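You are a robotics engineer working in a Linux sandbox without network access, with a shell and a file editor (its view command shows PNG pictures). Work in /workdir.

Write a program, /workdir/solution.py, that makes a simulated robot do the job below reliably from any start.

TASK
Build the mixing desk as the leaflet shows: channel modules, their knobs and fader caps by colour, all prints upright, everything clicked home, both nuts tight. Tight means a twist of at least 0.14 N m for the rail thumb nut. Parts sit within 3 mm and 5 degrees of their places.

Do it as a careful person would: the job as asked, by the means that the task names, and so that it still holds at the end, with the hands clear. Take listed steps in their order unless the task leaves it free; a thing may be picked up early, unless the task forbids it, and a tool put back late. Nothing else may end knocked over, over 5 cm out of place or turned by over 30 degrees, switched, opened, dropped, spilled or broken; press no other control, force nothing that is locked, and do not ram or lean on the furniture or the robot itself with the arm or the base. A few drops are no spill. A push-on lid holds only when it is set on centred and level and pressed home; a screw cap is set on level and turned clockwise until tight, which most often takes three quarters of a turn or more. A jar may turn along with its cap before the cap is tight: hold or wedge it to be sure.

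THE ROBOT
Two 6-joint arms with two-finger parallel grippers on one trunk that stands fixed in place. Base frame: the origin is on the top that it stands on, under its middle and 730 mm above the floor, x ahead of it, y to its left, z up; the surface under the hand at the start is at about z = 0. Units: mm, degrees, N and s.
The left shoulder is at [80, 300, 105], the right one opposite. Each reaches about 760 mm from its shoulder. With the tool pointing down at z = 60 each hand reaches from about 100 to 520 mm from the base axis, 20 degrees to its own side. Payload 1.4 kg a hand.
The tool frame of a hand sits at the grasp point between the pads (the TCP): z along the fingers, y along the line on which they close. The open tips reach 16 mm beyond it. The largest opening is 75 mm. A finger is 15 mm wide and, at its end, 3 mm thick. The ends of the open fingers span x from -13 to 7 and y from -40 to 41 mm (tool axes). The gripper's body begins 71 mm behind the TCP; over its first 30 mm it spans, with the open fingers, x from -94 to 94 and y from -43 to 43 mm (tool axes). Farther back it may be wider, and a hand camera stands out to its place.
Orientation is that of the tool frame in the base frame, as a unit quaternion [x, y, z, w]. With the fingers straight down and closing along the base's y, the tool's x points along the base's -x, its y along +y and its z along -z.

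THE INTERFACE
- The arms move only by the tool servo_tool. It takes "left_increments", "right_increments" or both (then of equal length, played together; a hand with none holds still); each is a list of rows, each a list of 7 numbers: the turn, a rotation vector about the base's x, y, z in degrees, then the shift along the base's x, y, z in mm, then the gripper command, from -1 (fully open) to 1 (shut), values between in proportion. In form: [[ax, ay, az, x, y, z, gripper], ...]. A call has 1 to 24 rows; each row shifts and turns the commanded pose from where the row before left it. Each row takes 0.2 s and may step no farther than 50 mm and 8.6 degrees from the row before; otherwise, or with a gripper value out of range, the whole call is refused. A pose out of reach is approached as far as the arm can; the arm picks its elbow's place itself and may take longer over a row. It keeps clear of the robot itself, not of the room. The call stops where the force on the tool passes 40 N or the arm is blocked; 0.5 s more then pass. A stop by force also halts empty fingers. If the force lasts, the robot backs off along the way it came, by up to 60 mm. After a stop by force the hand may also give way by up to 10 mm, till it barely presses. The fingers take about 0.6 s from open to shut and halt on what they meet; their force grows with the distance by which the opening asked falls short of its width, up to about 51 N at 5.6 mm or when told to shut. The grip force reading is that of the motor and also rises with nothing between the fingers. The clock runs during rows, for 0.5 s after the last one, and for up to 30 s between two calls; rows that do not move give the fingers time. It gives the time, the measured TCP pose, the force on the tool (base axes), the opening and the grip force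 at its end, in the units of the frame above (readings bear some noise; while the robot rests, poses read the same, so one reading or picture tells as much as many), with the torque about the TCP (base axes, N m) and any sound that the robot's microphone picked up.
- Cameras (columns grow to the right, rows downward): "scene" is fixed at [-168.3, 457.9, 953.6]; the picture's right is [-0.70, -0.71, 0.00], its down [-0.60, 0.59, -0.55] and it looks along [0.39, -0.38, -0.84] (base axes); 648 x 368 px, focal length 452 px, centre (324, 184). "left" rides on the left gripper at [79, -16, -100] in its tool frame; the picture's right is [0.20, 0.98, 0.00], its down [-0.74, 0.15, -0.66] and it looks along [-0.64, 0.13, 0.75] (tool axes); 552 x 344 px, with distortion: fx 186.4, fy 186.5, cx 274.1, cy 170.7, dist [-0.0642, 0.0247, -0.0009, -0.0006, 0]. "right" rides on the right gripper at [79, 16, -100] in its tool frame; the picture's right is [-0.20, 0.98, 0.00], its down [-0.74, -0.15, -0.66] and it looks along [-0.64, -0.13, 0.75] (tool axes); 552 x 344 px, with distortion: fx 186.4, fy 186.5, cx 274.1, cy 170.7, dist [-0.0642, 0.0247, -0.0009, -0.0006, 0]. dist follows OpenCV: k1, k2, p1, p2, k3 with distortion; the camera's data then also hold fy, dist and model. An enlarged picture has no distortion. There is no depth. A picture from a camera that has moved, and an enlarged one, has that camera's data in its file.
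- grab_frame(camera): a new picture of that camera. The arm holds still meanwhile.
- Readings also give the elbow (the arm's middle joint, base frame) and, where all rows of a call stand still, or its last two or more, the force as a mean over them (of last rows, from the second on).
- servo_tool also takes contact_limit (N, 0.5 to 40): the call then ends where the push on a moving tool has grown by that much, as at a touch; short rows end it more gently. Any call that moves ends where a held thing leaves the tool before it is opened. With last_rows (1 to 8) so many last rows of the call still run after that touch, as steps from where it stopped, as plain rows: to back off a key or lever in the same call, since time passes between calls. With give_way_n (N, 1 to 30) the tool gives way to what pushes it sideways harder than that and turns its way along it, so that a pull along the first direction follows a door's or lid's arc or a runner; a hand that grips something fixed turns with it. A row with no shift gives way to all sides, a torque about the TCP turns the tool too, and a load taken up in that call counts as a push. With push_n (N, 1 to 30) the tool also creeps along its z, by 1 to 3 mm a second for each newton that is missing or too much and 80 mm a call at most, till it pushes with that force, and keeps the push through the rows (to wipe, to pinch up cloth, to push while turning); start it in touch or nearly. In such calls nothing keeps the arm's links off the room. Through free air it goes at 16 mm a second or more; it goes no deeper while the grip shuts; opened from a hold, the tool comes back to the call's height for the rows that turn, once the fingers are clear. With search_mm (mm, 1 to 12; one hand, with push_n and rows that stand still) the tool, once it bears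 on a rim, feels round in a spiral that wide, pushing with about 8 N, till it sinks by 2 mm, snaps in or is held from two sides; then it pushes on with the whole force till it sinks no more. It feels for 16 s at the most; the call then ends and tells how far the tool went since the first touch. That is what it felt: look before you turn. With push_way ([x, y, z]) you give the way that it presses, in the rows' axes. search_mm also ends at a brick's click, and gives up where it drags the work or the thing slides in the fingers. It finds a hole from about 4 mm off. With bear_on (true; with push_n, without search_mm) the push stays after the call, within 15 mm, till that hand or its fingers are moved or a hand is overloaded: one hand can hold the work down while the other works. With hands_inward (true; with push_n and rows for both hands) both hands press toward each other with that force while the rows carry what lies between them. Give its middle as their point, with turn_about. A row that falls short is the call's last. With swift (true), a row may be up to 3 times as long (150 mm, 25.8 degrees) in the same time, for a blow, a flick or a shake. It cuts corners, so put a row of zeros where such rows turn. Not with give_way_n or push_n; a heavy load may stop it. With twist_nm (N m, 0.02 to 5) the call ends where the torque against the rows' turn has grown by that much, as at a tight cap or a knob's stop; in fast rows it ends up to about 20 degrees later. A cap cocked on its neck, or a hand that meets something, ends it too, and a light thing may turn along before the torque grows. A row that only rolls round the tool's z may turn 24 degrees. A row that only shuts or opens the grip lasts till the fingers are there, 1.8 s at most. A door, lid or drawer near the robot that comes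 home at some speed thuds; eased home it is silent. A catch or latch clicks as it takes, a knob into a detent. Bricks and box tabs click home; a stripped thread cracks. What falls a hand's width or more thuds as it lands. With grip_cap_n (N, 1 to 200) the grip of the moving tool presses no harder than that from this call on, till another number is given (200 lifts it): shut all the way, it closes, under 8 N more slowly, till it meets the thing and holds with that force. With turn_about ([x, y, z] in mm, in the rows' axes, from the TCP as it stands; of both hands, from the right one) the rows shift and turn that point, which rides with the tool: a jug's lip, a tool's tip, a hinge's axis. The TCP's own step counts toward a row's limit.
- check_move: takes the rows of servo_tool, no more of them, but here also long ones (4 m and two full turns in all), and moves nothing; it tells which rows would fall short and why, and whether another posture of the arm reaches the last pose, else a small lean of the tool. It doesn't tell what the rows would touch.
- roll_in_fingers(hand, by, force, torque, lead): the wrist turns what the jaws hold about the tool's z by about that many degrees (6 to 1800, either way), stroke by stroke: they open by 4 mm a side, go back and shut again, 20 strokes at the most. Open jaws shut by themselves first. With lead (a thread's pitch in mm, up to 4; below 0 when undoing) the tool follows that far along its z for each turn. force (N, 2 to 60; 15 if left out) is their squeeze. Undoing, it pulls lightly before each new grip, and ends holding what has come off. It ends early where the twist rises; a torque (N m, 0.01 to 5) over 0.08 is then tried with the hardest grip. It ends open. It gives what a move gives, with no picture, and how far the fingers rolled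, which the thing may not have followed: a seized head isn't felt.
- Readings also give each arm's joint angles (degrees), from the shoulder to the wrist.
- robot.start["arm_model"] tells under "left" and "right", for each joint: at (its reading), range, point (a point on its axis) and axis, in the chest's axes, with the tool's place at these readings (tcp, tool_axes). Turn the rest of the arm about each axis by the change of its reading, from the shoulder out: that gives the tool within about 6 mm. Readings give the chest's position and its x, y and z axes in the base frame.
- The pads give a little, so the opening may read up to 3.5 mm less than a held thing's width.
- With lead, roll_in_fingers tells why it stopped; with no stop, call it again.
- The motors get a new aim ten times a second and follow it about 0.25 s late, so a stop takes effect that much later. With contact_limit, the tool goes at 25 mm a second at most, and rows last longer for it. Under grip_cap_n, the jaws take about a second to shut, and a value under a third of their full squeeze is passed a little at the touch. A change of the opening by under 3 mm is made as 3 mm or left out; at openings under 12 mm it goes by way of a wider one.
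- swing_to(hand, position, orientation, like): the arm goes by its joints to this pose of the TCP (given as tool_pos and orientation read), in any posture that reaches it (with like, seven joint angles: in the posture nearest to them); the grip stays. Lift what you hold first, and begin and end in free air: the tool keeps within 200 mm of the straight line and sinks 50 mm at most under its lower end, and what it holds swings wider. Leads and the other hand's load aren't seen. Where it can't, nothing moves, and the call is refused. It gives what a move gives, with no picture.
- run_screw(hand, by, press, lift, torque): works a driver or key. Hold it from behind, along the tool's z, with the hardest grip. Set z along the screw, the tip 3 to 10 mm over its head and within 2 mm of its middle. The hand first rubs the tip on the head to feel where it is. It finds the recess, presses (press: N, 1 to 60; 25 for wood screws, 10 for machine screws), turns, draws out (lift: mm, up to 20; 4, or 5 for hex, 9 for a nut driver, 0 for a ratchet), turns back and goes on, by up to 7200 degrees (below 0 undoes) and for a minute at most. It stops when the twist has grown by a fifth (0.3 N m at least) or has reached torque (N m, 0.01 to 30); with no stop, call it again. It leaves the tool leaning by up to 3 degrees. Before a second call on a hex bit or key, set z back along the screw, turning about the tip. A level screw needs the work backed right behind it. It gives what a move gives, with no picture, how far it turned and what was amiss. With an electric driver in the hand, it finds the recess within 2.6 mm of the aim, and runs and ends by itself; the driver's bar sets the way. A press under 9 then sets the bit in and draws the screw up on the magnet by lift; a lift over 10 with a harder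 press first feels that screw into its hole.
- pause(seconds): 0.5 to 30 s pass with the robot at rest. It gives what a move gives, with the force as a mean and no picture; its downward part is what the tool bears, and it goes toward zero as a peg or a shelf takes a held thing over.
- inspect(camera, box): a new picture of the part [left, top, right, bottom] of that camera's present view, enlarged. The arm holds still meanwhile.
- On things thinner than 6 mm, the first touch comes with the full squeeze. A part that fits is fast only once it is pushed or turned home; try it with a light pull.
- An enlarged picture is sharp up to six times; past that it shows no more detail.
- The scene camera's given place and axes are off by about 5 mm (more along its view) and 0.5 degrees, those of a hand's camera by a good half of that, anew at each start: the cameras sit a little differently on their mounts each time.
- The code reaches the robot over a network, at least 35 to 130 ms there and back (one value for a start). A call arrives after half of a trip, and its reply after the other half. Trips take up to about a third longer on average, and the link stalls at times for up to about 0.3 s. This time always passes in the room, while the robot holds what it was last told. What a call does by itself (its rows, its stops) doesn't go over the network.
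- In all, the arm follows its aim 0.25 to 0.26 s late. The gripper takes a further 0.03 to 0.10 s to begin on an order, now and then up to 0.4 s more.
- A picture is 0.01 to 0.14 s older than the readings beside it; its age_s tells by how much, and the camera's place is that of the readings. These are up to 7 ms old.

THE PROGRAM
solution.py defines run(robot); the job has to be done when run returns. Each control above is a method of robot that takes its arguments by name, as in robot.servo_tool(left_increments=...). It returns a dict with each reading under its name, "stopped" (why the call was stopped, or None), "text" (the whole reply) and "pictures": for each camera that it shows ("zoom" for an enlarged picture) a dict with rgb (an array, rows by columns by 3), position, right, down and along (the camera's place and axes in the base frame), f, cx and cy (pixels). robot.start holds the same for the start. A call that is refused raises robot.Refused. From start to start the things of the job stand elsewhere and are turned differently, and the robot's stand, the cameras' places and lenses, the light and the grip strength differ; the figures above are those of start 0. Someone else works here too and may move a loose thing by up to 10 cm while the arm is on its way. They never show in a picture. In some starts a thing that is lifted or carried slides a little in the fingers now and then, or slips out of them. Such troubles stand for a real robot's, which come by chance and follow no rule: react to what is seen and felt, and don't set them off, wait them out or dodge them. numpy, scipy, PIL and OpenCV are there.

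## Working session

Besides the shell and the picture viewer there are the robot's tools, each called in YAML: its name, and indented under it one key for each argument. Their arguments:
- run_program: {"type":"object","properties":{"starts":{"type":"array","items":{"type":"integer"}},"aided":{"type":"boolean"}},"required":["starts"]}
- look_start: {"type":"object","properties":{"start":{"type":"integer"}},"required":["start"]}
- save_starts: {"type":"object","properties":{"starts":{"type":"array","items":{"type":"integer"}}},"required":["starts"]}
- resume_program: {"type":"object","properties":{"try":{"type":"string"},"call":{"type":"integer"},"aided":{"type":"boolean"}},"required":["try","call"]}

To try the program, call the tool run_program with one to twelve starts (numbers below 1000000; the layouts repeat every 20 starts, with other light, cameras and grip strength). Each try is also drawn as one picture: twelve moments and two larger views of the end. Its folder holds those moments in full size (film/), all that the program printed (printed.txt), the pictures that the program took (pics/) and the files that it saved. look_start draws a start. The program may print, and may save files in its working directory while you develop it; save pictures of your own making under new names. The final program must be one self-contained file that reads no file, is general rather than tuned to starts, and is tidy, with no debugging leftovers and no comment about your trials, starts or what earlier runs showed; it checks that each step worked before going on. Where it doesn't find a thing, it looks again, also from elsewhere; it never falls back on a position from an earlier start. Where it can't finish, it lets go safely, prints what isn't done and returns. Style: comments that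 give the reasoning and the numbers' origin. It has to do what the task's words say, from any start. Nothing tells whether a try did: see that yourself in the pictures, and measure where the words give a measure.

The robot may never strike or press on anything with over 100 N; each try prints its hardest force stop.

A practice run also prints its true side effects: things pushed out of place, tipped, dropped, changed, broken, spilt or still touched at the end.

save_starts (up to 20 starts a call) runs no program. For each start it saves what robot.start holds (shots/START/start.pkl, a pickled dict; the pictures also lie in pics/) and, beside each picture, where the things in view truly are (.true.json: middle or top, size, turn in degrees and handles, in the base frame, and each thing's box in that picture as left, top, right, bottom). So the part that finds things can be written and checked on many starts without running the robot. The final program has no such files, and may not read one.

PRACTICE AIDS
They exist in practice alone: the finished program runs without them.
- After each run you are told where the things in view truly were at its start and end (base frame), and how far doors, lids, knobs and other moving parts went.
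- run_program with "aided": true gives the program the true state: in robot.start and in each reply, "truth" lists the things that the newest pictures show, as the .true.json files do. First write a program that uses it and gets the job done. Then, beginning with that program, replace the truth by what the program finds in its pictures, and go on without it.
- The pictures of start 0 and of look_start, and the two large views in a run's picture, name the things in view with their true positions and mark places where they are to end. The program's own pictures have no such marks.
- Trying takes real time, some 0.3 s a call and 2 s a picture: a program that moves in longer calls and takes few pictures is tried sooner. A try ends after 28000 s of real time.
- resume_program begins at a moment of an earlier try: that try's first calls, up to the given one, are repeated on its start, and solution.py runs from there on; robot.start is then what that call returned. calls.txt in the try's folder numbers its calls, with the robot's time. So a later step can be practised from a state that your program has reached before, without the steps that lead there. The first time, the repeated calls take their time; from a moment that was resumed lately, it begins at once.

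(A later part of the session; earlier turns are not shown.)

```bash
cd /workdir; cat src/50_bench.py src/55_blobs.py
```

```text
# --------------------------------------------------------------------------
# The work place: finding the desk, calibrating against it, choosing views
# --------------------------------------------------------------------------

DESK, FURNITURE = desk_shape(), board_shape()
# The desk's dark grey top shows each camera's colour cast.
DESK_TOP, DESK_GREY = 10.0 * np.mgrid[-9:10, -13:14, :1].reshape(3, -1).T, (62, 65, 70)
# The leaflet on its easel, and the wall behind the board.
BACKDROP = Shape([Solid(rectangle((165.5, 344), (-184, 237), BOARD),
                        rectangle((307, 344), (-184, 237), 229)),
                  box((344, 400), (-900, 900), (TABLE, 700))], pitch=2000)
# From an arm's foot: its plate and waist, and what it takes up when it is parked.
PEDESTAL = Shape([box((-36, 42), (-104, 104), (-115, -97)), drum((52, 52), (-115, 45), sides=12)],
                 pitch=400)
PARKED = Shape([box((-60, 340), (-60, 60), (-115, 380))], pitch=800)
PARKING = 70
# From the base frame: the mast between the arms.
MAST = Shape([drum((58, 58), (-10, 40), sides=12), drum((46, 46), (40, 90), sides=12),
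              drum((32, 32), (90, 700), sides=12)], pitch=800)


def spot_desk(view, top):
    """A rough pose of the desk, whose top lies at about that height.

    The picture is laid flat and matched with the light marks on the desk. An
    uncalibrated camera is off by some degrees, so its lean is searched too.
    """
    cell, half = 2.5, 180
    bright = np.clip(view.rgb.max(-1), 0, 255).astype(np.uint8)
    marks = np.clip(bright - cv2.medianBlur(bright, 21).astype(np.float32), 0, 60)
    grid = cell * np.moveaxis(np.mgrid[-half:half, -half:half, :1][..., 0], 0, -1)
    ahead = view.eye + 200 * view.T[:3, 2]
    patterns = {}
    for yaw in range(-20, 21, 4):
        pattern = np.zeros((104, 124), np.float32)
        for mark in (m for m in DESK.marks if m.light >= 0):
            ring = apply(turn(Z, yaw), mark.outline)[:, 1::-1] / cell + (62, 52)
            cv2.fillPoly(pattern, [np.rint(16 * ring).astype(np.int32)], 0.6 + 0.4 * mark.light,
                         shift=4)
        patterns[yaw] = cv2.GaussianBlur(pattern, (0, 0), 1.2)
    # Some grain keeps blank stretches from matching by chance.
    grain = np.random.default_rng(0).uniform(0, 8, grid.shape[:2]).astype(np.float32)
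    guesses = []
    for pitch, roll, rise in itertools.product((-3.5, 0, 3.5), (-3.5, 0, 3.5), (-14, 0, 14)):
        plane = nudge(np.array([pitch, roll, 0, 0, 0, rise]), view.eye) @ at(ahead[:2], top)
        pixels = view.project(apply(plane, grid)).astype(np.float32)
        flat = cv2.GaussianBlur(cv2.remap(marks, pixels, None, cv2.INTER_LINEAR), (0, 0), 0.8)
        for yaw, pattern in patterns.items():
            _, match, _, (column, row) = cv2.minMaxLoc(
                cv2.matchTemplate(flat + grain, pattern, cv2.TM_CCOEFF_NORMED))
            guesses.append((match, plane @ at(grid[row + 52, column + 62]) @ turn(Z, yaw)))
    guesses.sort(key=lambda guess: -guess[0])
    fits = [fit([(DESK, T)], view, leeway(2, 6)) for _, T in guesses[:3]]
    return fit([(DESK, max(fits, key=merit).T)], view, leeway(1.5, 4), np.zeros(3))


def good_desk(found):
    return found.score > 0.5 and found.length > 700


class Bench:
    """The two arms and all that is known to stand around them."""

    def __init__(self, robot, parts):
        self.arms = [Arm(robot, "left"), Arm(robot, "right")]
        self.parts, self.chance = parts, np.random.default_rng(1)
        self.fixtures, self.floor = [], None

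    def in_reach(self, points):
        """Which places of the table a hand can get at."""
        feet = np.array([place(arm.stand)[:2] for arm in self.arms])
        near = norm(points[..., None, :2] - feet).min(-1) < 640
        return near & (points[..., 0] > feet[:, 0].mean() - 80) & (points[..., 0] < 315)

    def other(self, arm):
        return self.arms[arm is self.arms[0]]

    def furnish(self):
        feet = [arm.base(arm.errors) for arm in self.arms]
        mast = at((place(feet[0]) - place(feet[1])) / 2) @ feet[1]
        mast[:3, :3] = self.arms[0].stand[:3, :3]
        self.fixtures = [(DESK, HERE), (FURNITURE, HERE), (BACKDROP, HERE),
                         (MAST, mast @ at(-60, 0, -105)), *((PEDESTAL, F) for F in feet)]
        self.floor = Room(self.fixtures + [(p.shape, p.T) for p in self.parts if p.seated])

    def placed(self, but=None):
        return [(p.shape, p.T) for p in self.parts if p.T is not None and p is not but]

    def things(self, but=None):
        return self.fixtures + self.placed(but)

    def room(self, arm, but=None):
        """What an arm has to keep clear of while the other is parked."""
        other = self.other(arm)
        parked = other.base(other.errors) @ turn(Z, PARKING * other.sign)
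        # Till it has been seen, a tall part is taken to stand in its holder.
        unseen = [(p.shape, p.holder) for p in self.parts if p.T is None and p.holder is not None]
        return Room([*self.placed(but), *unseen, (PARKED, parked)], self.floor)

    def parking(self, arm):
        return np.r_[PARKING * arm.sign, TUCKED[1:]]

    def parked(self, arm):
        return abs(arm.q - self.parking(arm)).max() < 3

    def park(self, arm):
        if not self.parked(arm):
            arm.travel(self.room(arm), self.parking(arm))

    def go(self, arm, goal, but=None):
        self.park(self.other(arm))
        arm.travel(self.room(arm, but), goal)

    def attempt(self, arm, goal):
        """Go to a lookout, if a way can be found; there are always others to choose."""
        with contextlib.suppress(Setback):
            self.go(arm, goal)
            return True

    def viewpoint(self, arm, point, wish, distance, but=None):
        """The cheapest lookout that shows a point from about that far, and its cost.

        wish gives a further cost for joint angles and the places of the camera.
        """
        q = lookouts()
        C = arm.camera(q)
        local = apply(inv(C), point)
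        slope = abs(local[:, :2] / np.maximum(local[:, 2:], 1) - (0, -0.1)) / (1.0, 0.6)
        steep = angle_between(place(C) - point, Z)
        cost = (slope.max(1) ** 2 + (steep / 35) ** 2 + ((norm(local) - distance) / 70) ** 2
                + abs(q - arm.q).max(1) / 150 + wish(q, place(C)) + 99 * (slope.max(1) > 1))
        best = np.argsort(cost)[:300]
        room, hand = self.room(arm, but), hand_balls(round(arm.span), arm.sign)
        above = np.r_[point[:2], max(point[2], room.height_at(point)) + 3]
        hidden = hand_shape(round(arm.span)).hides(
            apply(arm.mount, local[best]), place(arm.mount), 10)
        fine = ~hidden & room.shows(above, place(C[best]))
        fine &= arm.clearance(room, q[best], hand) > 30
        return (cost[best][fine][0], q[best][fine][0]) if fine.any() else (np.inf, None)

    def visit(self, point, wish, distance, but=None):
        """Bring the better placed camera to look at a point; returns its arm, if any."""
        offers = []
        for arm in self.arms:
            cost, q = self.viewpoint(arm, point, wish, distance, but)
            offers.append((cost + 0.5 * self.parked(arm), q, arm))
        for _, q, arm in sorted(offers, key=lambda offer: offer[0]):
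            if q is not None and self.attempt(arm, q):
                return arm

    def sweep(self, centre, size, margin):
        """Wide views that between them show a rectangle of the table, then a margin round it."""
        def outside(points):
            return norm(np.maximum(abs(points - centre)[:, :2] - np.divide(size, 2), 0))

        def whim(q, eyes):
            return self.chance.uniform(0, 1, len(q))

        cells = np.mgrid[-500:340:30, -890:900:30, :1].reshape(3, -1).T.astype(float)
        cells[:, 2] = self.floor.height_at(cells) + 8
        cells = cells[self.in_reach(cells) & (self.floor.gaps(cells, np.zeros(1)) > 15)
                      & (cells[:, 2] < 10) & (outside(cells) < margin)]
        focus = place(min(self.arms, key=self.parked).tool)
        while len(cells):
            first = np.argmin(outside(cells) + 0.3 * norm(cells - focus))
            focus = cells[norm(cells - cells[first]) < 160].mean(0)
            arm = self.visit(focus, whim, 260)
            done = norm(cells - cells[first]) < 35
            if arm:
                view = arm.look(self.things())
                done |= view.shows_well(cells)
                yield arm, view
            cells = cells[~done]

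    def find_desk(self):
        """Swing the drawn-in arms about until one sees the desk; from then on all is placed
        from it. Nothing is known yet of what stands where, so the hands go up first."""
        for arm in self.arms:
            arm.follow([arm.aim - 8 * SHOULDER, np.r_[arm.aim[0], TUCKED[1:]]])
        for waist, arm in itertools.product((-35, 0, -60, 30), self.arms):
            arm.follow([np.r_[waist * arm.sign, TUCKED[1:]]])
            desk = spot_desk(arm.look([]), -TABLE)
            arm.follow([self.parking(arm)])
            if good_desk(desk):
                yaw = rotvec(desk.T)[2]
                for each in self.arms:
                    each.stand = inv(at(place(desk.T)[:2], -TABLE) @ turn(Z, yaw)) @ each.foot
                return self.furnish()
        raise Setback("the desk is not to be seen")

    def calibrate(self, arm):
        """Look at the desk in postures that differ as much as they can."""
        def novelty(q, eyes):
            apart = [norm((q - known) / (40, 25, 25, 25, 20, 60)) for known, *_ in arm.sightings]
            return self.chance.uniform(0, 1, len(q)) - 1.5 * np.min(apart or [0], 0)

        greys = []
        for _ in range(16):
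            _, q = self.viewpoint(arm, np.zeros(3), novelty, 260)
            if q is None or not self.attempt(arm, q):
                continue
            view = arm.look(self.placed(), np.zeros(3), 150)
            desk = (fit([(DESK, HERE)], view, arm.spread(), np.zeros(3)) if arm.sightings
                    else spot_desk(view, 0))
            if arm.sightings and not good_desk(desk):
                desk = spot_desk(view, 0)
            if good_desk(desk):
                # Once more from close by, so that the first guess does not pull on it.
                arm.learn(view, fit([(DESK, desk.T)], view, leeway(1, 3), np.zeros(3), False))
                greys.append(np.median(view.paint(apply(desk.T, DESK_TOP)), 0))
            if len(arm.sightings) >= 8:
                tint = np.median(unit(np.array(greys) / DESK_GREY), 0)
                arm.cast = tint / tint.mean()
                return self.furnish()
        raise Setback(f"the {arm.name} arm could not be calibrated")


# --------------------------------------------------------------------------
# Searching for parts
# --------------------------------------------------------------------------

# middle: a point at the height of the board that lines up with it; way: its long axis.
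Blob = namedtuple("Blob", "tone middle way radius")
# One search after another: how far round the likeliest place, and whether it is thorough.
SEARCHES = ((160, False), (160, True), (2000, True))


def blobs(view, wanted, thorough):
    """Patches of paint, then clusters of edges, that no known thing explains.

    wanted tells which points of the table are of interest. A thorough search
    also looks at what lies on top of known things.
    """
    rows, columns = np.indices(view.size[::-1])
    ground = at_height(view.eye, view.rays(np.c_[columns.ravel(), rows.ravel()]), BOARD)
    ground = ground.reshape(view.rgb.shape)
    free, lines = wanted(ground), np.zeros(ground.shape[:2], np.uint8)
    for shape, T in view.blockers:
        if shape is FURNITURE or thorough and shape.marks:
            edges = view.edges(shape, T)
            half = edges.across[:, ::-1] * (1, -1) * (norm(edges.gain) * edges.length / 2)[:, None]
            ends = np.stack([edges.pixel - half, edges.pixel + half], 1)
            cv2.polylines(lines, np.rint(ends).astype(np.int32), False, 1, 7)
        else:
            # The robot's own parts are modelled more roughly than the kit.
            margin = disc(3 if shape.marks else 9)
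            free &= cv2.dilate(view.covered((s, T) for s in shape.solids), margin) == 0
    masks = {tone: mask & free for tone, mask in view.tones.items()}
    change = np.stack([cv2.Sobel(view.rgb, -1, k, 1 - k) / 8 for k in (0, 1)], -1)
    strength = norm(change).max(-1) / (cv2.blur(view.rgb.mean(-1), (7, 7)) + 20)
    masks[None] = (strength > 1.2 * CLEAR_EDGE) & free & (lines == 0)
    found = []
    for tone, mask in masks.items():
        mask = cv2.morphologyEx(mask.view(np.uint8), cv2.MORPH_CLOSE, disc(2 if tone else 4))
        count, labels = cv2.connectedComponents(cv2.morphologyEx(mask, cv2.MORPH_OPEN, disc(1)))
        for label in range(1, count):
            points = ground[labels == label][:, :2].astype(np.float32)
            middle, sides, angle = cv2.minAreaRect(points)
            if len(points) >= 15 and min(sides) > 5 and max(sides) > 9:
                found.append(Blob(tone, np.r_[middle, BOARD], angle + 90 * (sides[1] > sides[0]),
                                  np.hypot(*sides) / 2))
    return found


def could_be(part, blob):
    """Whether paint and size allow it. Seen from above, a knob shows hardly any paint."""
    size = blob.radius / part.shape.radius
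    if blob.tone:
        return blob.tone == part.tone and 0.35 < size < 2.2
    return ((part.tone not in TONES or isinstance(part, Knob))
            and (0.15 if part.long else 0.5) < size < 2.5)


def guesses(part, blob, view, floor, turns):
    """Poses in which the part, in one of these turns from upright, would make that blob."""
    axis = np.ptp(part.shape.corners, axis=0).argmax()
    ray, poses = unit(blob.middle - view.eye), []
    # Only a piece of a long part may have shown.
    slack = max(part.shape.radius - 15 - blob.radius, 0) * part.long
    shifts = np.linspace(-slack, slack, 1 + 2 * int(slack / 20 + 0.7)) * (slack > 6)
    for R, yaw in itertools.product(turns, range(0, 360, 180 if part.long else 30)):
        R = turn(Z, blob.way - 90 * axis + yaw) @ R
        if all(abs(R - seen @ part.same).max((1, 2)).min() > 0.2 for seen in poses):
            poses.append(R)
    for R, shift in itertools.product(poses, shifts):
        rise = apply(part.lying(R, np.zeros(3)), part.shape.centre)[2]
        # Near the board's edge it may lie on either level.
        for ground in {floor.ground(view.eye + 7 * aside, ray, rise) for aside in (X, Y, -X, -Y)}:
            middle = at_height(view.eye, ray, ground + rise) + shift * turn(Z, blob.way)[:3, 0]
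            yield part.lying(R, np.r_[middle[:2], ground])


def best_fit(part, view, poses):
    """Search roughly from each pose, then fit from the four that promise most."""
    spread, rough = leeway(1.5 + 130 / part.shape.radius, 2.5 + part.shape.radius / 16), []
    for T in poses:
        edges, pivot = view.edges(part.shape, T), apply(T, part.shape.centre)
        if len(edges.pixel) >= 12:
            z, share = search(view, edges, pivot, spread)
            rough.append(((share - 0.2) * edges.weight @ edges.length, nudge(spread @ z, pivot) @ T))
    rough.sort(key=lambda guess: -guess[0])
    fits = [part.marked_down(view, fit([(part.shape, T)], view, spread / 2)) for _, T in rough[:4]]
    return max(fits, key=merit, default=None)


def recognise(view, blob, parts, floor, thorough):
    """The part that explains the blob best, with its fit. Upright is tried first, then the
    other ways to lie, and for painted parts or in a thorough search also leaning ones."""
    leaning = [turn(axis, angle) for axis in (X, Y) for angle in range(30, 360, 30)]
    stages = (lambda part: part.rests[:part.holder is None], lambda part: part.rests[1:],
              lambda part: leaning * bool(blob.tone or thorough) * (not part.long))
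    found = []
    for stage in stages:
        for part in {id(p.shape): p for p in parts[::-1] if could_be(p, blob)}.values():
            best = best_fit(part, view, guesses(part, blob, view, floor, stage(part)))
            if (best and part.credible(view, best, 0.7) and part.wears_its_tone(view, best.T)
                    and weakest_side(view, part.shape, best.T) > 0.42):
                found.append((merit(best), part, best))
        if any(best.score > part.least_score + 0.1 for _, part, best in found):
            break
    return max(found, key=lambda entry: entry[0], default=(0, None, None))[1:]


class Scout(Bench):
    """Finds the loose parts."""

    def missing(self):
        return [part for part in self.parts if part.T is None]

    def identify(self, arm, view, thorough):
        """Enlarge all that a wide view does not explain and try the missing parts on it.
        Only a thorough search looks on the desk, or for a part outside its holder."""
        def enlarged(point, radius):
            return arm.look(self.things(), point, radius + 15)

        for part in self.missing():
            if part.holder is not None and view.shows_well(place(part.holder)[None] + 20 * Z)[0]:
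                zoom = enlarged(apply(part.holder, part.shape.centre), part.shape.radius)
                self.note(arm, part, zoom, fit([(part.shape, part.holder)], zoom, leeway(1, 1.5)),
                          view)
        for blob in blobs(view, self.in_reach, thorough):
            parts = [part for part in self.missing()
                     if could_be(part, blob) and (thorough or part.holder is None)]
            ray = unit(blob.middle - view.eye)
            middle = at_height(view.eye, ray, self.floor.ground(view.eye, ray, 8) + 8)
            if (view.hidden(middle[None])[0] or norm(middle - view.eye) > 450
                    or middle[2] > 0 and not thorough):
                continue
            picture = view
            part, found = recognise(view, blob, [p for p in parts if p.long], self.floor, thorough)
            short = [p for p in parts if not p.long]
            if short and not part:
                picture = enlarged(middle, max(blob.radius, *(p.shape.radius for p in short)))
                part, found = recognise(picture, blob, short, self.floor, thorough)
            if part:
                self.note(arm, part, picture, found, view)

    def note(self, arm, part, picture, found, view):
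        """Take down a part found in a picture, and strike it off the wide view."""
        if part.credible(picture, found, 0.7):
            part.adopt(picture, found, self.floor)
        if part.T is not None and (picture is view or not picture.inside(
                picture.project(apply(part.T, part.shape.corners))).all()):
            self.inspect(arm, part)
        if part.T is not None and self.clashes(part):
            part.forget()
        if part.T is not None:
            view.blockers.append((part.shape, part.T))

    def clashes(self, part):
        """Whether a sighting would put it well inside another thing."""
        points = apply(part.T, part.skin)
        return any((shape.gaps(apply(inv(T), points)) < -4).mean() > 0.15
                   for shape, T in [(DESK, HERE), *self.placed(but=part)])

    def survey(self, wanted, centre, size, searches=SEARCHES):
        """Search about a rectangle till the wanted parts are found."""
        def found():
            # A false sighting would keep the true part from being looked for, or hide another.
            for part in self.parts:
                self.confirm(part)
            return set(wanted).isdisjoint(self.missing())

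        for margin, thorough in searches:
            for arm, view in self.sweep(centre, size, margin):
                self.identify(arm, view, thorough)
                if set(wanted).isdisjoint(self.missing()) and found():
                    return
            if found():
                return

    def inspect(self, arm, part):
        """Look at a part from where the arm is; forget its place if it is not there."""
        view = arm.look(self.things(but=part), part.middle, part.shape.radius + 12)
        if not part.study(view, self.floor):
            part.forget()
        return part.T is not None

    def confirm(self, part, views=0):
        """Look at a loose part from so many new sides, and on till it is sure."""
        def elsewhere(q, eyes):
            aside = eyes - part.middle
            apart = [angle_between(aside[:, :2], bearing) for bearing in part.bearings]
            return ((angle_between(aside, Z) - 45) / 12) ** 2 - np.min(apart or [0], 0) / 25

        while part.T is not None and not part.seated and (views > 0 or not part.sure):
            arm, views = self.visit(part.middle, elsewhere, 220, but=part), views - 1
            part.bearings.append(place(arm.camera(arm.q))[:2] - part.middle[:2] if arm else X[:2])
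            if arm:
                self.inspect(arm, part)

    def find(self, part):
        """Know where a part is and which way round."""
        self.confirm(part)
        if part.T is None:
            self.survey([part], part.last_seen, (100, 100))
        if part.T is None:
            # It may have been taken for another part of its colour.
            for other in self.parts:
                if other.tone == part.tone and not other.seated:
                    other.forget()
            raise Setback("it is not to be found")
```

```bash
cd /workdir; cat src/60_planner.py; cat dev/tracer.py; cat dev/load.py; cat tools/lg.sh
```

```text
# --------------------------------------------------------------------------
# Choosing how to hold a part, and where to put it down for a better hold
# --------------------------------------------------------------------------

# Each open finger stands so far off the part. The hand comes in and leaves along its
# fingers by BACK.
FINGER_GAP, BACK = 4.5, 35.0

# Putting a part down on the way costs this much, and as much more each further time.
LAYOVER = 3
# The cost taken for a lie from which no hold leads straight to the seat.
DEAD_END = 18

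Plan = namedtuple("Plan", "cost arm tool width direct", defaults=(False,))
NO_PLAN = Plan(np.inf, None, None, None)


def open_for(width):
    return np.minimum(np.rint(width + 2 * FINGER_GAP), WIDEST)


def way_out(part, holds):
    """How far the hand has to draw back till its tips have left the part."""
    return np.maximum(BACK, TIP + 8 - apply(inv(holds), part.shape.corners)[..., 2].min(-1))


def backed(tools, by):
    moved = tools.copy()
    moved[..., :3, 3] -= np.asarray(by)[..., None] * tools[..., :3, 2]
    return moved


class Planner(Scout):
    """Costs are on one scale: 1 is as bad as a hand that leans by 30 degrees."""

    def __init__(self, robot, parts):
        super().__init__(robot, parts)
        # The arm that holds a part, if any.
        self.arm = None

    @property
    def reserve(self):
        """Millimetres and degrees kept in hand while it is not known how the part will sit."""
        return 0 if self.arm else 1.5

    def posture_cost(self, arm, tools, *others):
        """The cost of tool poses, if the arm reaches them and the others that go with them."""
        q = np.array([arm.joints(T) for T in (tools, *others)])
        spare, lean = spare_range(q).min(0), angle_between(tools[..., :3, 2], -Z)
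        # A stretched elbow turns far for a small step outwards.
        cost = ((lean / 30) ** 2 + (np.maximum(8 - spare, 0) / 6) ** 2
                + (np.maximum(60 - q[..., 2].min(0), 0) / 20) ** 2)
        return np.where((spare > self.reserve) & (lean < 68 - self.reserve), cost, np.inf)

    def crowding(self, arm, room, tools, widths):
        """The cost of how near the open hand comes to other things."""
        gaps, openings = np.zeros(len(tools)), open_for(widths)
        for opening in np.unique(openings):
            these = openings == opening
            gaps[these] = arm.clearance(room, arm.joints(tools[these]),
                                        hand_balls(opening, arm.sign))
        return np.where(gaps > self.reserve - 2, (np.maximum(8 - gaps, 0) / 4) ** 2, np.inf)

    def site(self, arm, room, part, T, holds, toll=0):
        """For each hold, the least cost of having the part at T, and the tool's pose for it.

        There the hand comes and goes both empty and, from above, with the part.
        """
        tools = T @ np.array(part.same)[:, None] @ holds.T
        away = backed(tools, way_out(part, holds.T))
        cost = self.posture_cost(arm, tools, away, at(0, 0, part.lift) @ tools) + toll
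        # The clearance takes longest, so only the easiest postures are tried for it.
        order = np.argsort(cost, None)[:np.isfinite(cost).sum()]
        result = np.full(cost.shape, np.inf)
        for batch in np.array_split(order, range(150, len(order), 150)):
            k = np.unravel_index(batch, cost.shape)
            result[k] = cost[k] + np.maximum(*(self.crowding(arm, room, poses[k], holds.width[k[1]])
                                               for poses in (tools, away)))
            if len(batch) and cost[k][-1] > result.min() + 4:
                break
        turns = result.argmin(0), np.arange(len(holds.T))
        return result[turns], tools[turns]

    def seating(self, arm, room, part, holds):
        """The same for its seat. There a leaning hand pushes less truly, and the camera should
        have a quarter of the desk in the half of its picture that the hand leaves free."""
        tools = part.goal @ np.array(part.same)[:, None] @ holds.T
        x, y, z = np.moveaxis(apply(inv(tools @ arm.mount), DESK_TOP[::7]), -1, 0)
        shown = ((abs(x) < 1.3 * z) & (-0.9 * z < y) & (y < 0.2 * z)).mean(-1)
        steep = np.maximum(angle_between(tools[..., :3, 2], -Z) - 30, 0)
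        toll = 2 * np.maximum(1 - 4 * shown, 0) + (steep / 13) ** 2
        return self.site(arm, room, part, part.goal, holds, toll)

    def direct(self, part, T, rooms, seatings):
        """The best way to take the part from a pose straight to its seat."""
        plans = []
        for arm, room, toll in zip(self.arms, rooms, seatings):
            cost, tools = self.site(arm, room, part, T, part.holds, toll)
            k = cost.argmin()
            plans.append(Plan(cost[k], arm, tools[k], part.holds.width[k], True))
        return min(plans, key=lambda plan: plan.cost)

    def attitudes(self, arm, part, hold, width):
        """For each rest, the best way to let go of it: cost, rest, and the tool's pose with
        the part's middle over the origin and all just clear of the plane z = 0."""
        hand = hand_balls(open_for(width), arm.sign)
        for rest in part.rests[not part.stands:]:
            options = []
            for same, lean in itertools.product(part.same, range(0, part.lean + 1, 8)):
                T = part.lying(rest @ same, np.zeros(3))
                middle = apply(T, part.shape.centre)
                upright = swing((T @ hold)[:3, 2], -Z)
                if norm(upright) - lean > 64:
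                    continue
                leaned = nudge(np.r_[unit(upright) * min(lean, norm(upright)), 0, 0, 0], middle) @ T
                rise = max(1 - apply(leaned, part.skin)[:, 2].min(),
                           2 - (apply(leaned @ hold, hand[:, :3])[:, 2] - hand[:, 3]).min())
                options.append(((max(norm(upright) - lean, 0) / 35) ** 2 + (lean / 20) ** 2
                                + (rise / 6) ** 2, T, at(0, 0, rise) @ leaned @ hold))
            if options:
                yield min(options, key=lambda option: option[0])

    def onward(self, part, lying, moves, seatings):
        """For each move of a lying part, about what it would then cost to take it to its seat."""
        tools, costs = lying @ np.array(part.same)[:, None] @ part.holds.T, []
        for arm, toll in zip(self.arms, seatings):
            rating = toll + (angle_between(tools[..., :3, 2], -Z) / 25) ** 2
            k = np.unravel_index(np.argsort(rating, None)[:36:3], rating.shape)
            costs.append(self.posture_cost(arm, moves[:, None] @ tools[k]) + toll[k[1]])
        return np.hstack(costs).min(1)

    def spots(self, arm, room, part, lying, tool, width, seatings):
        """Free, flat places to let go in that attitude, as costs and moves from the origin.
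        Those come first from which the way on is easy."""
        points = np.mgrid[-280:120:25, -560:561:25, :1].reshape(3, -1).T.astype(float)
        points[:, 2] = room.height_at(points)
        points = points[(points[:, 2] <= BOARD + 1) & (room.gaps(points + 16 * Z, np.zeros(1)) > 24)]
        moves = np.array([at(point) for point in points])[:, None] @ turn(Z, np.arange(0, 360, 30))
        moves = moves.reshape(-1, 4, 4)
        tools = moves @ tool
        cost = self.posture_cost(arm, tools, backed(tools, BACK), at(0, 0, part.lift) @ tools)
        cost += ((norm((place(moves) - place(arm.stand))[:, :2]) - 330) / 200) ** 2
        best = np.argsort(cost)[:min(np.isfinite(cost).sum(), 1200)]
        onward = np.minimum(self.onward(part, lying, moves[best], seatings), DEAD_END)
        # Leave room for the fingers all round, and for a part that tumbles or rolls.
        outline = apply(lying, part.skin)[::5] * (1, 1, 0)
        outline = np.vstack([outline, outline + 14 * unit(outline)])
        for k in best[np.argsort(cost[best] + onward)]:
            if np.ptp(room.height_at(apply(moves[k], outline))) < 1:
                crowding = self.crowding(arm, room, tools[k][None], np.array([width]))[0]
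                if np.isfinite(crowding):
                    yield cost[k] + crowding / 4, moves[k]

    def layover(self, arm, part, hold, width, rooms, seatings):
        """Where to put down a part so held that the next hold serves better."""
        room, best = rooms[self.arms.index(arm)], NO_PLAN
        for cost, lying, tool in sorted(self.attitudes(arm, part, hold, width), key=lambda a: a[0]):
            cost += LAYOVER * (part.layovers + 1)
            spots = self.spots(arm, room, part, lying, tool, width, seatings)
            for more, move in itertools.islice(spots, 0, 16 * (cost < best.cost), 5):
                # Failing a way on to the seat, a lie nearer to upright is a gain.
                if cost + more < best.cost:
                    onward = min(self.direct(part, move @ lying, rooms, seatings).cost,
                                 DEAD_END + angle_between(lying[:3, 2], Z) / 6)
                    if cost + more + onward < best.cost:
                        best = Plan(cost + more + onward, arm, move @ tool, width)
        return best

    def outlook(self, part, whim):
        """Each arm's room, and its costs of seating the part by each hold. With a whim, chance
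        has a say, so that a hold that has failed is not chosen again and again."""
        rooms = [self.room(arm, but=part) for arm in self.arms]
        return rooms, [self.seating(arm, room, part, part.holds)[0] + part.holds.cost
                       + whim * self.chance.exponential(1, len(part.holds.T))
                       for arm, room in zip(self.arms, rooms)]

    def choose(self, part, whim):
        """The arm and the tool's pose to pick the part up with."""
        rooms, seatings = self.outlook(part, whim)
        best, holds = self.direct(part, part.T, rooms, seatings), part.holds
        if best.cost < LAYOVER * (part.layovers + 1) + 2:
            return best
        offers = []
        for arm, room in zip(self.arms, rooms):
            toll = holds.cost + whim * self.chance.exponential(1, len(holds.T))
            cost, tools = self.site(arm, room, part, part.T, holds, toll)
            for k in np.argsort(cost)[:min(24, np.isfinite(cost).sum())]:
                # A first, quick rating: by how far from upright the part would then lie.
                gains = [more + angle_between(lying[:3, 2], Z) / 15
                         for more, lying, _ in self.attitudes(arm, part, holds.T[k], holds.width[k])]
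                offers.append((cost[k] + min(gains, default=np.inf), cost[k], arm, tools[k], k))
        for _, cost, arm, tool, k in sorted(offers, key=lambda offer: offer[0])[:3]:
            cost += self.layover(arm, part, holds.T[k], holds.width[k], rooms, seatings).cost
            if cost < best.cost:
                best = Plan(cost, arm, tool, holds.width[k])
        if not np.isfinite(best.cost):
            raise Setback("no hand can get at it")
        return best
"""dev layer: log what the job does"""
from hook import *
def wrap(cls,name,after=None,before=None):
    f=getattr(cls,name)
    def g(s,*a,**k):
        if before: before(s,*a,**k)
        r=f(s,*a,**k)
        if after: after(s,r,*a,**k)
        return r
    setattr(cls,name,g)
def tilt(T): return round(float(angle_between(T[:3,2],Z)),1)
def htilt(T): return None if T is None else round(float(angle_between(T[:3,2],-Z)))
r1=lambda x:np.round(x,1)
wrap(Part,'study',lambda s,r,v,f:log('study',s.name,getattr(v,'n',0),r,r1(s.middle),'tilt',tilt(s.T),'ev',s.evidence.round()))
wrap(Planner,'choose',lambda s,r,p,w:log('choose',p.name,r.arm.name,'cost',r1(r.cost),'lean',htilt(r.tool),'w',r1(r.width),'hold',r1(place(inv(p.T)@r.tool)),htilt(inv(p.T)@r.tool)))
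wrap(Job,'look_at_load',lambda s,r,p,v:log('  load',v.n,f'{r.score:.2f} {r.length:.0f} open {s.arm.opening}',r1(step_of(s.held@inv(s.taken),apply(s.taken,p.shape.centre)))))
wrap(Job,'look_at_desk',lambda s,r,a,v,p:log('  desk',v.n,f'{r.score:.2f} {r.length:.0f}',r1(step_of(r.T,place(p.seat)))))
def _loc(s,r,p):
    T=r[0];log('  at',r1(place(T)-place(p.seat)),'tilt',r1(swing(Z,T[:3,2])[:2]),'feet',r1(apply(T,p.feet)[:,:2]-place(p.seat)[:2]).ravel() if len(p.feet)>1 else '','F',s.arm.force)
wrap(Job,'locate',_loc)
_press=Job.press
def press(s,*a,**k):
    rows=[];play=s.arm.play;t0=place(s.arm.tool)
    def p(*a,**k): play(*a,**k);rows.append(f'{(place(s.arm.tool)-t0)[2]:.1f}:{s.arm.force[2]:.0f}')
    s.arm.play=p
    try: r=_press(s,*a,**k)
    finally: del s.arm.play
    log('  press',r,*rows,'side',r1(place(s.arm.tool)-t0)[:2]);return r
Job.press=press
wrap(Job,'seat',before=lambda s,p,t:log('SEAT',p.name,'lean',htilt(t),'q',s.arm.joints(t).round()))
wrap(Job,'put_down',before=lambda s,p,t:log('PUT',p.name,'lean',htilt(t),'at',r1(place(t@s.held)),'tilt',tilt(t@s.held)))
wrap(Job,'find_on_desk',lambda s,r,a,p:log('  on desk',p.name,f'{r.score:.2f}',r1(place(r.T)-place(p.seat)),'tilt',tilt(r.T)))
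wrap(Job,'near_seat',lambda s,r,a,p,*k:log('HOME',p.name,r))
wrap(Job,'stroke',lambda s,r,p:log('STROKE',r[0].name,len(r[1]),'lean',htilt(r[1][0])))
wrap(Job,'wind',lambda s,r,a,p:log('  wind',r,'T',a.torque[2],'F',r1(a.force),'open',a.opening))
def _go(s,p,w):
    s.arms[0].play([s.arms[0].aim],rest=0);snapshot(s,p.name)
wrap(Job,'fit_part',before=_go)
def _print(*a): log('PRINT',*a);print(*[str(x)[:110] for x in a])
core.print=_print
def snapshot(job,tag):
    d=dict(n=Proxy.n,arms=[{k:v for k,v in a.__dict__.items() if k not in('robot',)} for a in job.arms],parts=[{k:getattr(p,k) for k in('T','doubt','evidence','seated','done','last_seen','bearings','layovers')} for p in job.parts],
           job={k:getattr(job,k) for k in('width','taken','leeway','held','clicks','lifted')},arm=job.arm and job.arm.name)
    os.makedirs('s',exist_ok=True);pickle.dump(d,open(f's/{Proxy.n:04d}.pkl','wb'));log('snapshot',Proxy.n,tag)
def restore(robot,path):
    d=pickle.load(open(path,'rb'));start=robot.start
    class Rb: Refused=robot.Refused
    Rb.start=pickle.load(open(f"/workdir/shots/{int(path.split('start')[1].split('/')[0])%20}/start.pkl",'rb'))
    job=Job(Rb);px=Proxy(robot);Proxy.n=d['n']
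    for a,x in zip(job.arms,d['arms']): a.__dict__.update(x);a.robot=px
    for p,x in zip(job.parts,d['parts']): p.__dict__.update(x)
    job.__dict__.update(d['job']);job.arm=d['arm'] and job.arms[d['arm']=='right'];job.furnish();return job

_slide=Job.slide
def slide(s,way):
    rows=[];play=s.arm.play;t0=place(s.arm.tool)
    def p(*a,**k): play(*a,**k);rows.append(','.join(f'{x:.1f}' for x in place(s.arm.tool)-t0))
    s.arm.play=p
    try: _slide(s,way)
    finally: del s.arm.play
    log('  slide',r1(way),*rows)
Job.slide=slide
wrap(Scout,'survey',before=lambda s,w,c,*a:log('SURVEY',len(w),w[0].name,r1(c)))
wrap(Scout,'clashes',lambda s,r,p:r and log('clash',p.name))
class Cap_(BaseException): pass
def trial(robot,cap=3400,goes=5,job=None):
    """whole job, but parts that keep failing are skipped and the real time is capped"""
    def check(s,*a,**k):
        if time.time()-T0>cap and not s.arm: raise Cap_()
    wrap(Bench,'go',before=check);wrap(Job,'fit_part',before=check)
    whole=Job.assemble;core.GOES=goes
    def assemble(s):
        while True:
            try: return whole(s)
            except Setback as e:
                p=[p for p in s.parts if not p.done][0];_print('SKIP',p.name);p.done=True
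                for o in s.parts:
                    if isinstance(p,Module) and o.tone==p.tone or isinstance(p,Rail) and isinstance(o,Nut): o.done=True
    Job.assemble=assemble
    try: core.run(Proxy(robot)) if job is None else job.assemble()
    except Cap_: _print('TIME CAP')
from core import *
def numbers(run): return sorted(int(os.path.basename(f)[:4]) for f in glob.glob(f'/workdir/runs/{run}/v/*.pkl'))
def load(run,n,blockers=()):
    d=pickle.load(open(f'/workdir/runs/{run}/v/{n:04d}.pkl','rb'))
    if 'png' in d: im=cv2.imdecode(d['png'],1)
    else: im=cv2.imread([x for x in sorted(glob.glob(f'/workdir/runs/{run}/pics/*.png')) if '/000_' not in x][numbers(run).index(n)])
    p=dict(d['pic'],rgb=im[...,::-1]);v=View(p,d['T'],[*blockers,(UPPER_ARM,d['frames'][1]),(hand_shape(round(d['opening']+1)),d['frames'][5])]);v.rgb/=d.get('cast',1);v.d=d;v.n=n;v.picture=p;return v
def bench(run,parts=()):
    s=int(run.split('start')[1])
    class Rb: start=pickle.load(open(f'/workdir/shots/{s%20}/start.pkl','rb'))
    b=Planner(Rb,list(parts))
    for n in numbers(run):
        d=pickle.load(open(f'/workdir/runs/{run}/v/{n:04d}.pkl','rb'));a=b.arms[d['arm']=='right'];a.errors,a.stand,a.mount=d['errors'],d['stand'],d['mount'];a.cast=d.get('cast',np.ones(3))
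    b.furnish();return b
def show_blobs(v,B,sc=1):
    im=draw(v,[],sc)
    for bl in B:
        u=v.project(bl.middle)*sc;r=bl.radius*v.focal[0]/((bl.middle-v.eye)@v.T[:3,2])*sc
        cv2.circle(im,u.astype(int),int(r),{'red':(0,0,255),'green':(0,255,0),'blue':(255,0,0),'yellow':(0,255,255),'orange':(0,128,255),None:(255,0,255)}[bl.tone],1)
    return im
def job_at(run,n):
    d=pickle.load(open(f'/workdir/runs/{run}/s/{n:04d}.pkl','rb'))
    class Rb: Refused=KeyError;start=pickle.load(open(f"/workdir/shots/{int(run.split('start')[1])%20}/start.pkl",'rb'))
    job=Job(Rb)
    for a,x in zip(job.arms,d['arms']): a.__dict__.update(x)
    for p,x in zip(job.parts,d['parts']): p.__dict__.update(x)
    job.__dict__.update(d['job']);job.arm=d['arm'] and job.arms[d['arm']=='right'];job.furnish();return job
def named(job,name): return [p for p in job.parts if p.name==name][0]
#!/bin/bash
# lg.sh RUN from to [grep -v pattern]
awk -v a=$2 -v b=$3 '{ if (match($0,/c[0-9]+\]/)) { n=substr($0,RSTART+1,RLENGTH-2)+0; if (n>=a && n<=b) print substr($0,RSTART) } }' /workdir/runs/$1/log.txt | grep -Ev "${4:-^$}" | sed 's/  */ /g; s/\[ /[/g' | cut -c1-150
```

```bash
cd /workdir; ls runs | tail -15; ls runs/026_start64; for s in 64; do grep -E "  desk|SEAT|STROKE|PRINT" runs/026_start$s/log.txt | sed 's/  */ /g; s/\[ /[/g' | awk '/SEAT|STROKE|PRINT/{print; c=0; next} {c++; if (c<=1) print}' | cut -c1-110 | head -90; done
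```

```text
025_start26
025_start29
025_start33
026_start62
026_start63
026_start64
026_start65
026_start67
026_start68
026_start69
026_start70
026_start72
026_start75
026_start76
026_start79
calls.txt
film
film.png
log.txt
pics
printed.txt
s
solution.py
trail.pkl
v
[742 c199] SEAT red module lean 1 q [-25. 24. 88. 71. 3. -22.]
[746 c201] desk 201 0.83 1031 [0.2 -0.1 0.2 -0.4 1.1 -0.3]
[783 c225] SEAT yellow module lean 0 q [-32. 30. 80. 74. 2. -29.]
[788 c227] desk 227 0.79 1843 [0. -0. 0.1 -0.3 0.4 -0.3]
[825 c251] SEAT green module lean 10 q [-40. 28. 81. 66. -5. -37.]
[831 c253] desk 253 0.83 2138 [-0. 0.1 0.1 0.3 0.3 -0.3]
[875 c278] SEAT blue module lean 10 q [-45. 38. 66. 72. -5. -42.]
[882 c280] desk 280 0.73 2189 [-0.1 0.3 0.3 0.5 0.7 -0.2]
[959 c320] PRINT rail: it is no longer where it was
[990 c338] SEAT rail lean 10 q [-24. 29. 80. 70. 10. -112.]
[996 c340] desk 340 0.74 2733 [-0.1 -0.1 -0.1 -0.3 -0.7 0.7]
[1047 c371] SEAT left nut lean 30 q [49. 48. 43. 61. 2. 3.]
[1054 c373] desk 373 0.76 745 [-0.3 0. 0. 0.5 -0.7 0.4]
[1086 c388] STROKE left 15 lean 20
[1098 c392] desk 392 0.80 1217 [-0.2 0. -0. -0.8 0.7 0.5]
[1455 c472] PRINT right nut: it is no longer where it was
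[1490 c490] SEAT right nut lean 19 q [40. 40. 56. 68. -1. -5.]
[1499 c492] desk 492 0.73 1468 [-0. 0.1 -0. 0.1 -1.1 0.2]
[1571 c525] STROKE left 12 lean 30
[1583 c530] desk 530 0.70 1355 [-0.2 -0.1 0.3 0.5 1.5 0.1]
[1892 c626] SEAT red knob lean 20 q [-10. 21. 94. 69. 22. -82.]
[1902 c629] desk 629 0.79 1828 [0. -0.1 0.1 0.1 -0.6 0.9]
[2289 c813] PRINT red knob: it does not go in
[2315 c835] SEAT red knob lean 0 q [-19. 18. 92. 73. 2. -107.]
[2322 c838] desk 838 0.19 1665 [0. 0. 0. 0. 0. 0.]
[2653 c1033] PRINT red knob: it does not go in
[2703 c1063] SEAT red knob lean 0 q [-20. 18. 92. 73. 1. -107.]
[2711 c1066] desk 1066 0.22 1640 [0. 0. 0. 0. 0. 0.]
[3160 c1336] PRINT red knob: it does not go in
[3190 c1362] SEAT red knob lean 10 q [-14. 20. 91. 71. 12. -87.]
[3194 c1364] desk 1364 0.18 1594 [0. 0. 0. 0. 0. 0.]
[3457 c1550] PRINT red knob: it does not go in
[3470 c1560] PRINT TIME CAP
```

```bash
cd /workdir; tools/lg.sh 026_start64 622 720 | head -90; cat dev/hook.py | head -70
```

```text
c626] load 626 0.69 126 open 16.2 [-0.6 -0.1 -0.3 0. 0.3 0.5]
c626] SEAT red knob lean 20 q [-10. 21. 94. 69. 22. -82.]
c629] load 629 0.71 132 open 16.2 [-0.8 -2.9 -0.4 0. 0.5 -0.3]
c629] desk 629 0.79 1828 [0. -0.1 0.1 0.1 -0.6 0.9]
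c629] at [1.2 0.5 20.2] tilt [2.9 -0.5] feet F [0.34 -0.99 0. ]
c631] load 631 0.80 120 open 16.2 [0. 0. -0. 0. 0. -0.]
c631] desk 631 0.79 1900 [0. -0. 0.1 0.3 1.1 0. ]
c631] at [-1.4 -0.8 16.5] tilt [0.1 5.5] feet F [0.2 -0.09 0.4 ]
c633] load 633 0.77 117 open 16.2 [-1.5 0.1 -0.2 -0.3 0.3 0.4]
c633] desk 633 0.80 1843 [0. -0.1 -0.1 0.2 0.3 -0. ]
c633] at [-0.9 0.3 12.6] tilt [0.1 2.5] feet F [1.11 -0.25 -0.2 ]
c635] load 635 0.80 117 open 16.2 [-1.6 -0.6 -0.4 -0.3 0.3 0.3]
c635] desk 635 0.81 1825 [0. -0.1 -0. -0.1 -0.8 0.2]
c635] at [0.3 1.5 14. ] tilt [0.6 -0.1] feet F [2.34 -0.8 0.2 ]
c637] load 637 0.79 117 open 16.2 [-1.8 -1.5 -0.5 -0.5 0.3 0.2]
c637] desk 637 0.81 1851 [-0. -0. -0. 0. 0.3 -0.3]
c637] at [-0.1 1.1 15. ] tilt [1.2 -0.1] feet F [-1.54 0.83 -0.3 ]
c639] press False -0.3:7 side [-0.2 0. ]
c640] load 640 0.70 117 open 16.2 [-1.5 -0.5 -0.3 -0.4 0.3 0.5]
c640] desk 640 0.77 1899 [-0.1 0.1 -0.2 -0.7 -1.2 -0.8]
c640] at [-0.4 -0.1 13.1] tilt [-1.6 -0.1] feet F [-0.97 3.86 6.7 ]
c645] slide [0.6 0.2] 0.2,0.0,-0.1 0.5,0.1,0.1 1.0,0.3,-0.4 1.3,0.7,-0.1 -0.4,-0.4,-0.1
c646] press False -0.5:13 side [0.3 0. ]
c647] load 647 0.69 115 open 16.2 [-0.1 -0.1 -0. 0. 0. -0. ]
c647] desk 647 0.76 1898 [-0. 0.1 -0.1 -0.1 -0.3 -0.7]
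c647] at [-0.3 0. 11. ] tilt [-2.2 -0.3] feet F [0.2 6.82 13.2 ]
c649] load 649 0.77 115 open 16.2 [-0.1 0.1 -0. 0.1 0. -0. ]
c649] desk 649 0.79 1896 [0.1 -0.1 0.1 -0. 0.3 1.2]
c649] at [0.4 -0.9 13.7] tilt [-1.5 -0.2] feet F [-0.61 0.17 -0.1 ]
c651] load 651 0.79 115 open 16.2 [-0. -0.1 0. 0. -0.1 -0.1]
c651] desk 651 0.80 1832 [-0. -0.1 -0. 0.6 -0.1 0.1]
c651] at [1.5 1.2 14. ] tilt [0.1 -0.3] feet F [-0.77 -0.73 0.9 ]
c653] load 653 0.79 115 open 16.2 [-0. 0. -0. 0.1 -0. -0. ]
c653] desk 653 0.81 1838 [-0. -0. 0. -0.3 -0.1 -0.1]
c653] at [0.6 0.5 13.7] tilt [0. -0.] feet F [-0.41 0.18 0.2 ]
c656] press False -0.4:6 -0.7:9 side [-0.6 0.2]
c657] load 657 0.74 115 open 16.2 [-0. -0.2 0. 0. -0. -0. ]
c657] desk 657 0.82 1853 [-0. 0.1 -0.1 -0.3 -0. -0.7]
c657] at [-1. -0.1 10.7] tilt [-0.2 -0.2] feet F [-0.3 4.49 8.6 ]
c662] slide [1.8 0.2] 0.5,0.1,0.0 0.8,0.2,0.0 1.2,0.2,0.1 1.5,0.3,-0.2 -0.1,0.0,-0.3
c663] press False -0.8:16 side [-0. 0.2]
c664] load 664 0.73 115 open 16.2 [-0. 0.1 -0. 0.1 0. 0. ]
c664] desk 664 0.80 1865 [0. 0.1 -0. 0. -0.1 -0.7]
c664] at [-1.4 -0.1 10.5] tilt [-1.1 0.4] feet F [-0.12 7.2 15.7 ]
c666] load 666 0.78 115 open 16.2 [-0. -0. -0. -0. 0. -0.1]
c666] desk 666 0.81 1873 [0.1 -0.1 0.1 0.4 0.2 1.4]
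c666] at [0.6 -0.3 14.7] tilt [-0.2 0.2] feet F [-1.2 -0.05 -1. ]
c669] press False -0.3:6 -0.7:9 side [-0.7 -0.4]
c670] load 670 0.73 115 open 16.2 [-0. -0.1 0. -0. 0. -0.1]
c670] desk 670 0.81 1871 [-0. 0. 0. -0.4 -0.2 -0.7]
c670] at [-0.3 -0.2 11.2] tilt [-0.6 -0.1] feet F [0.33 3.92 9. ]
c675] slide [1.2 0.5] 0.4,0.2,0.1 0.7,0.6,0.2 1.1,0.8,-0.1 1.5,1.1,-0.2 -0.1,-0.1,0.1
c678] press False -0.5:12 -0.8:12 -1.3:16 side [0.2 0.7]
c679] load 679 0.72 115 open 16.2 [-0. -0.2 -0. -0. 0. -0.1]
c679] desk 679 0.77 1897 [-0. 0. -0.1 -0. 0.5 -1.3]
c679] at [-0.3 -0.4 11.2] tilt [-1.6 0. ] feet F [0.14 8.21 16.4 ]
c681] load 681 0.81 115 open 16.2 [-0. 0. -0. 0. -0. -0.1]
c681] desk 681 0.80 1845 [0.1 -0.1 0.1 0.3 -0.6 2. ]
c681] at [-0.1 2. 13.6] tilt [0. 0.1] feet F [-0.31 0.19 -0.6 ]
c683] load 683 0.78 115 open 16.2 [-0. -0.2 -0. -0. -0. -0.1]
c683] desk 683 0.81 1840 [-0. -0. 0. -0. 0.1 0. ]
c683] at [1.5 1.3 13.5] tilt [0.3 0.1] feet F [-0.62 0.37 0.1 ]
c686] press False -0.3:6 -0.9:8 side [-0.3 0. ]
c687] load 687 0.72 115 open 16.2 [-0. -0.2 0. 0. -0. -0.1]
c687] desk 687 0.81 1859 [-0. 0.1 -0.1 -0.1 -0.2 -0.9]
c687] at [1. -0. 11.1] tilt [-0.4 -0.4] feet F [-0.65 3.37 8.1 ]
c692] slide [-1.1 1.4] -0.1,0.3,0.1 -0.4,0.9,-0.1 -0.8,1.3,-0.2 -0.0,3.1,-0.1 -0.5,0.1,-0.3
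c693] press False -0.3:13 side [-0.1 0.2]
c694] load 694 0.73 115 open 16.2 [-0. -0. -0. 0.1 -0. -0. ]
c694] desk 694 0.78 1881 [0. 0. -0.1 -0.3 0.5 -0.8]
c694] at [0.7 -0.4 11.1] tilt [-1.1 -0.7] feet F [1.43 6.27 13.4 ]
c696] load 696 0.79 115 open 16.2 [-0. 0. -0. 0. 0. -0.1]
c696] desk 696 0.80 1842 [0. -0.1 0.1 0.6 -0.5 1.5]
c696] at [0.2 1. 13.2] tilt [-0.1 -0.3] feet F [-0.97 -0.74 -0.3 ]
c701] press False -4.1:1 -6.4:2 -6.9:6 -7.1:7 side [-0.7 -1. ]
c702] load 702 0.70 115 open 16.2 [-0. -0. -0. 0. 0. -0.1]
c702] desk 702 0.80 1825 [-0. 0. -0. 0. 0.4 -0.7]
c702] at [-1.6 0.6 3.9] tilt [-0.4 0.4] feet F [-0.24 0.89 6.6 ]
c718] press False -1.4:14 -2.4:21 -3.2:24 -3.9:25 -5.1:24 -6.8:25 -7.8:24 -10.0:28 -10.2:26 -10.7:27 -11.2:28 -11.8:30 -12.1:28 -12.4:30 -12.6:30 -13.
c720] load 720 0.89 120 open 16.2 [-0. 0. -0. -0. 0. 0.]
c720] desk 720 0.77 1927 [0.1 0. 0.4 0.8 4.4 -1.6]
c720] at [-0.9 0. 6.9] tilt [1.5 -1.7] feet F [2.34 -10.01 2.2 ]
"""dev layer: logs pictures with their model poses"""
import core,pickle,time,os
from core import *
T0=time.time()
LOG=open('log.txt','a',buffering=1)
def log(*a): print(f'[{time.time()-T0:5.0f} c{Proxy.n}]',*a,file=LOG)
class Proxy:
    n=0
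    def __init__(s,r): s._r=r;s.start=r.start;s.Refused=r.Refused;s.last=r.start
    def __getattr__(s,k):
        f=getattr(s._r,k)
        def g(**kw):
            r=f(**kw);Proxy.n+=1
            if 'left_tool_pos' in r: s.last=r
            if r.get('stopped'): log('STOPPED',r['stopped'])
            for l in r['text'].splitlines():
                if l.startswith('heard'): log(l)
            return r
        return g
os.makedirs('v',exist_ok=True)
_init=View.__init__
def init(s,picture,T,blockers=()): _init(s,picture,T,blockers);s.picture=picture
View.__init__=init
_look=Arm.look
def look(s,*a,**k):
    v=_look(s,*a,**k);v.n=Proxy.n
    pickle.dump(dict(png=cv2.imencode('.png',v.picture['rgb'][...,::-1])[1],pic={k:x for k,x in v.picture.items() if k!='rgb'},T=v.T,q=s.q,arm=s.name,opening=s.opening,errors=s.errors,cast=s.cast,stand=s.stand,mount=s.mount,frames=s.frames(s.q)),open(f'v/{v.n:04d}.pkl','wb'))
    return v
Arm.look=look
TRAIL=open('trail.pkl','ab')
_play=Arm.play
def play(s,path,*a,**k):
    a0=s.aim
    try: _play(s,path,*a,**k)
    finally: pickle.dump(('play',Proxy.n,s.name,a0,s.aim,s.q,s.force,s.torque,s.opening),TRAIL);TRAIL.flush()
Arm.play=play
```

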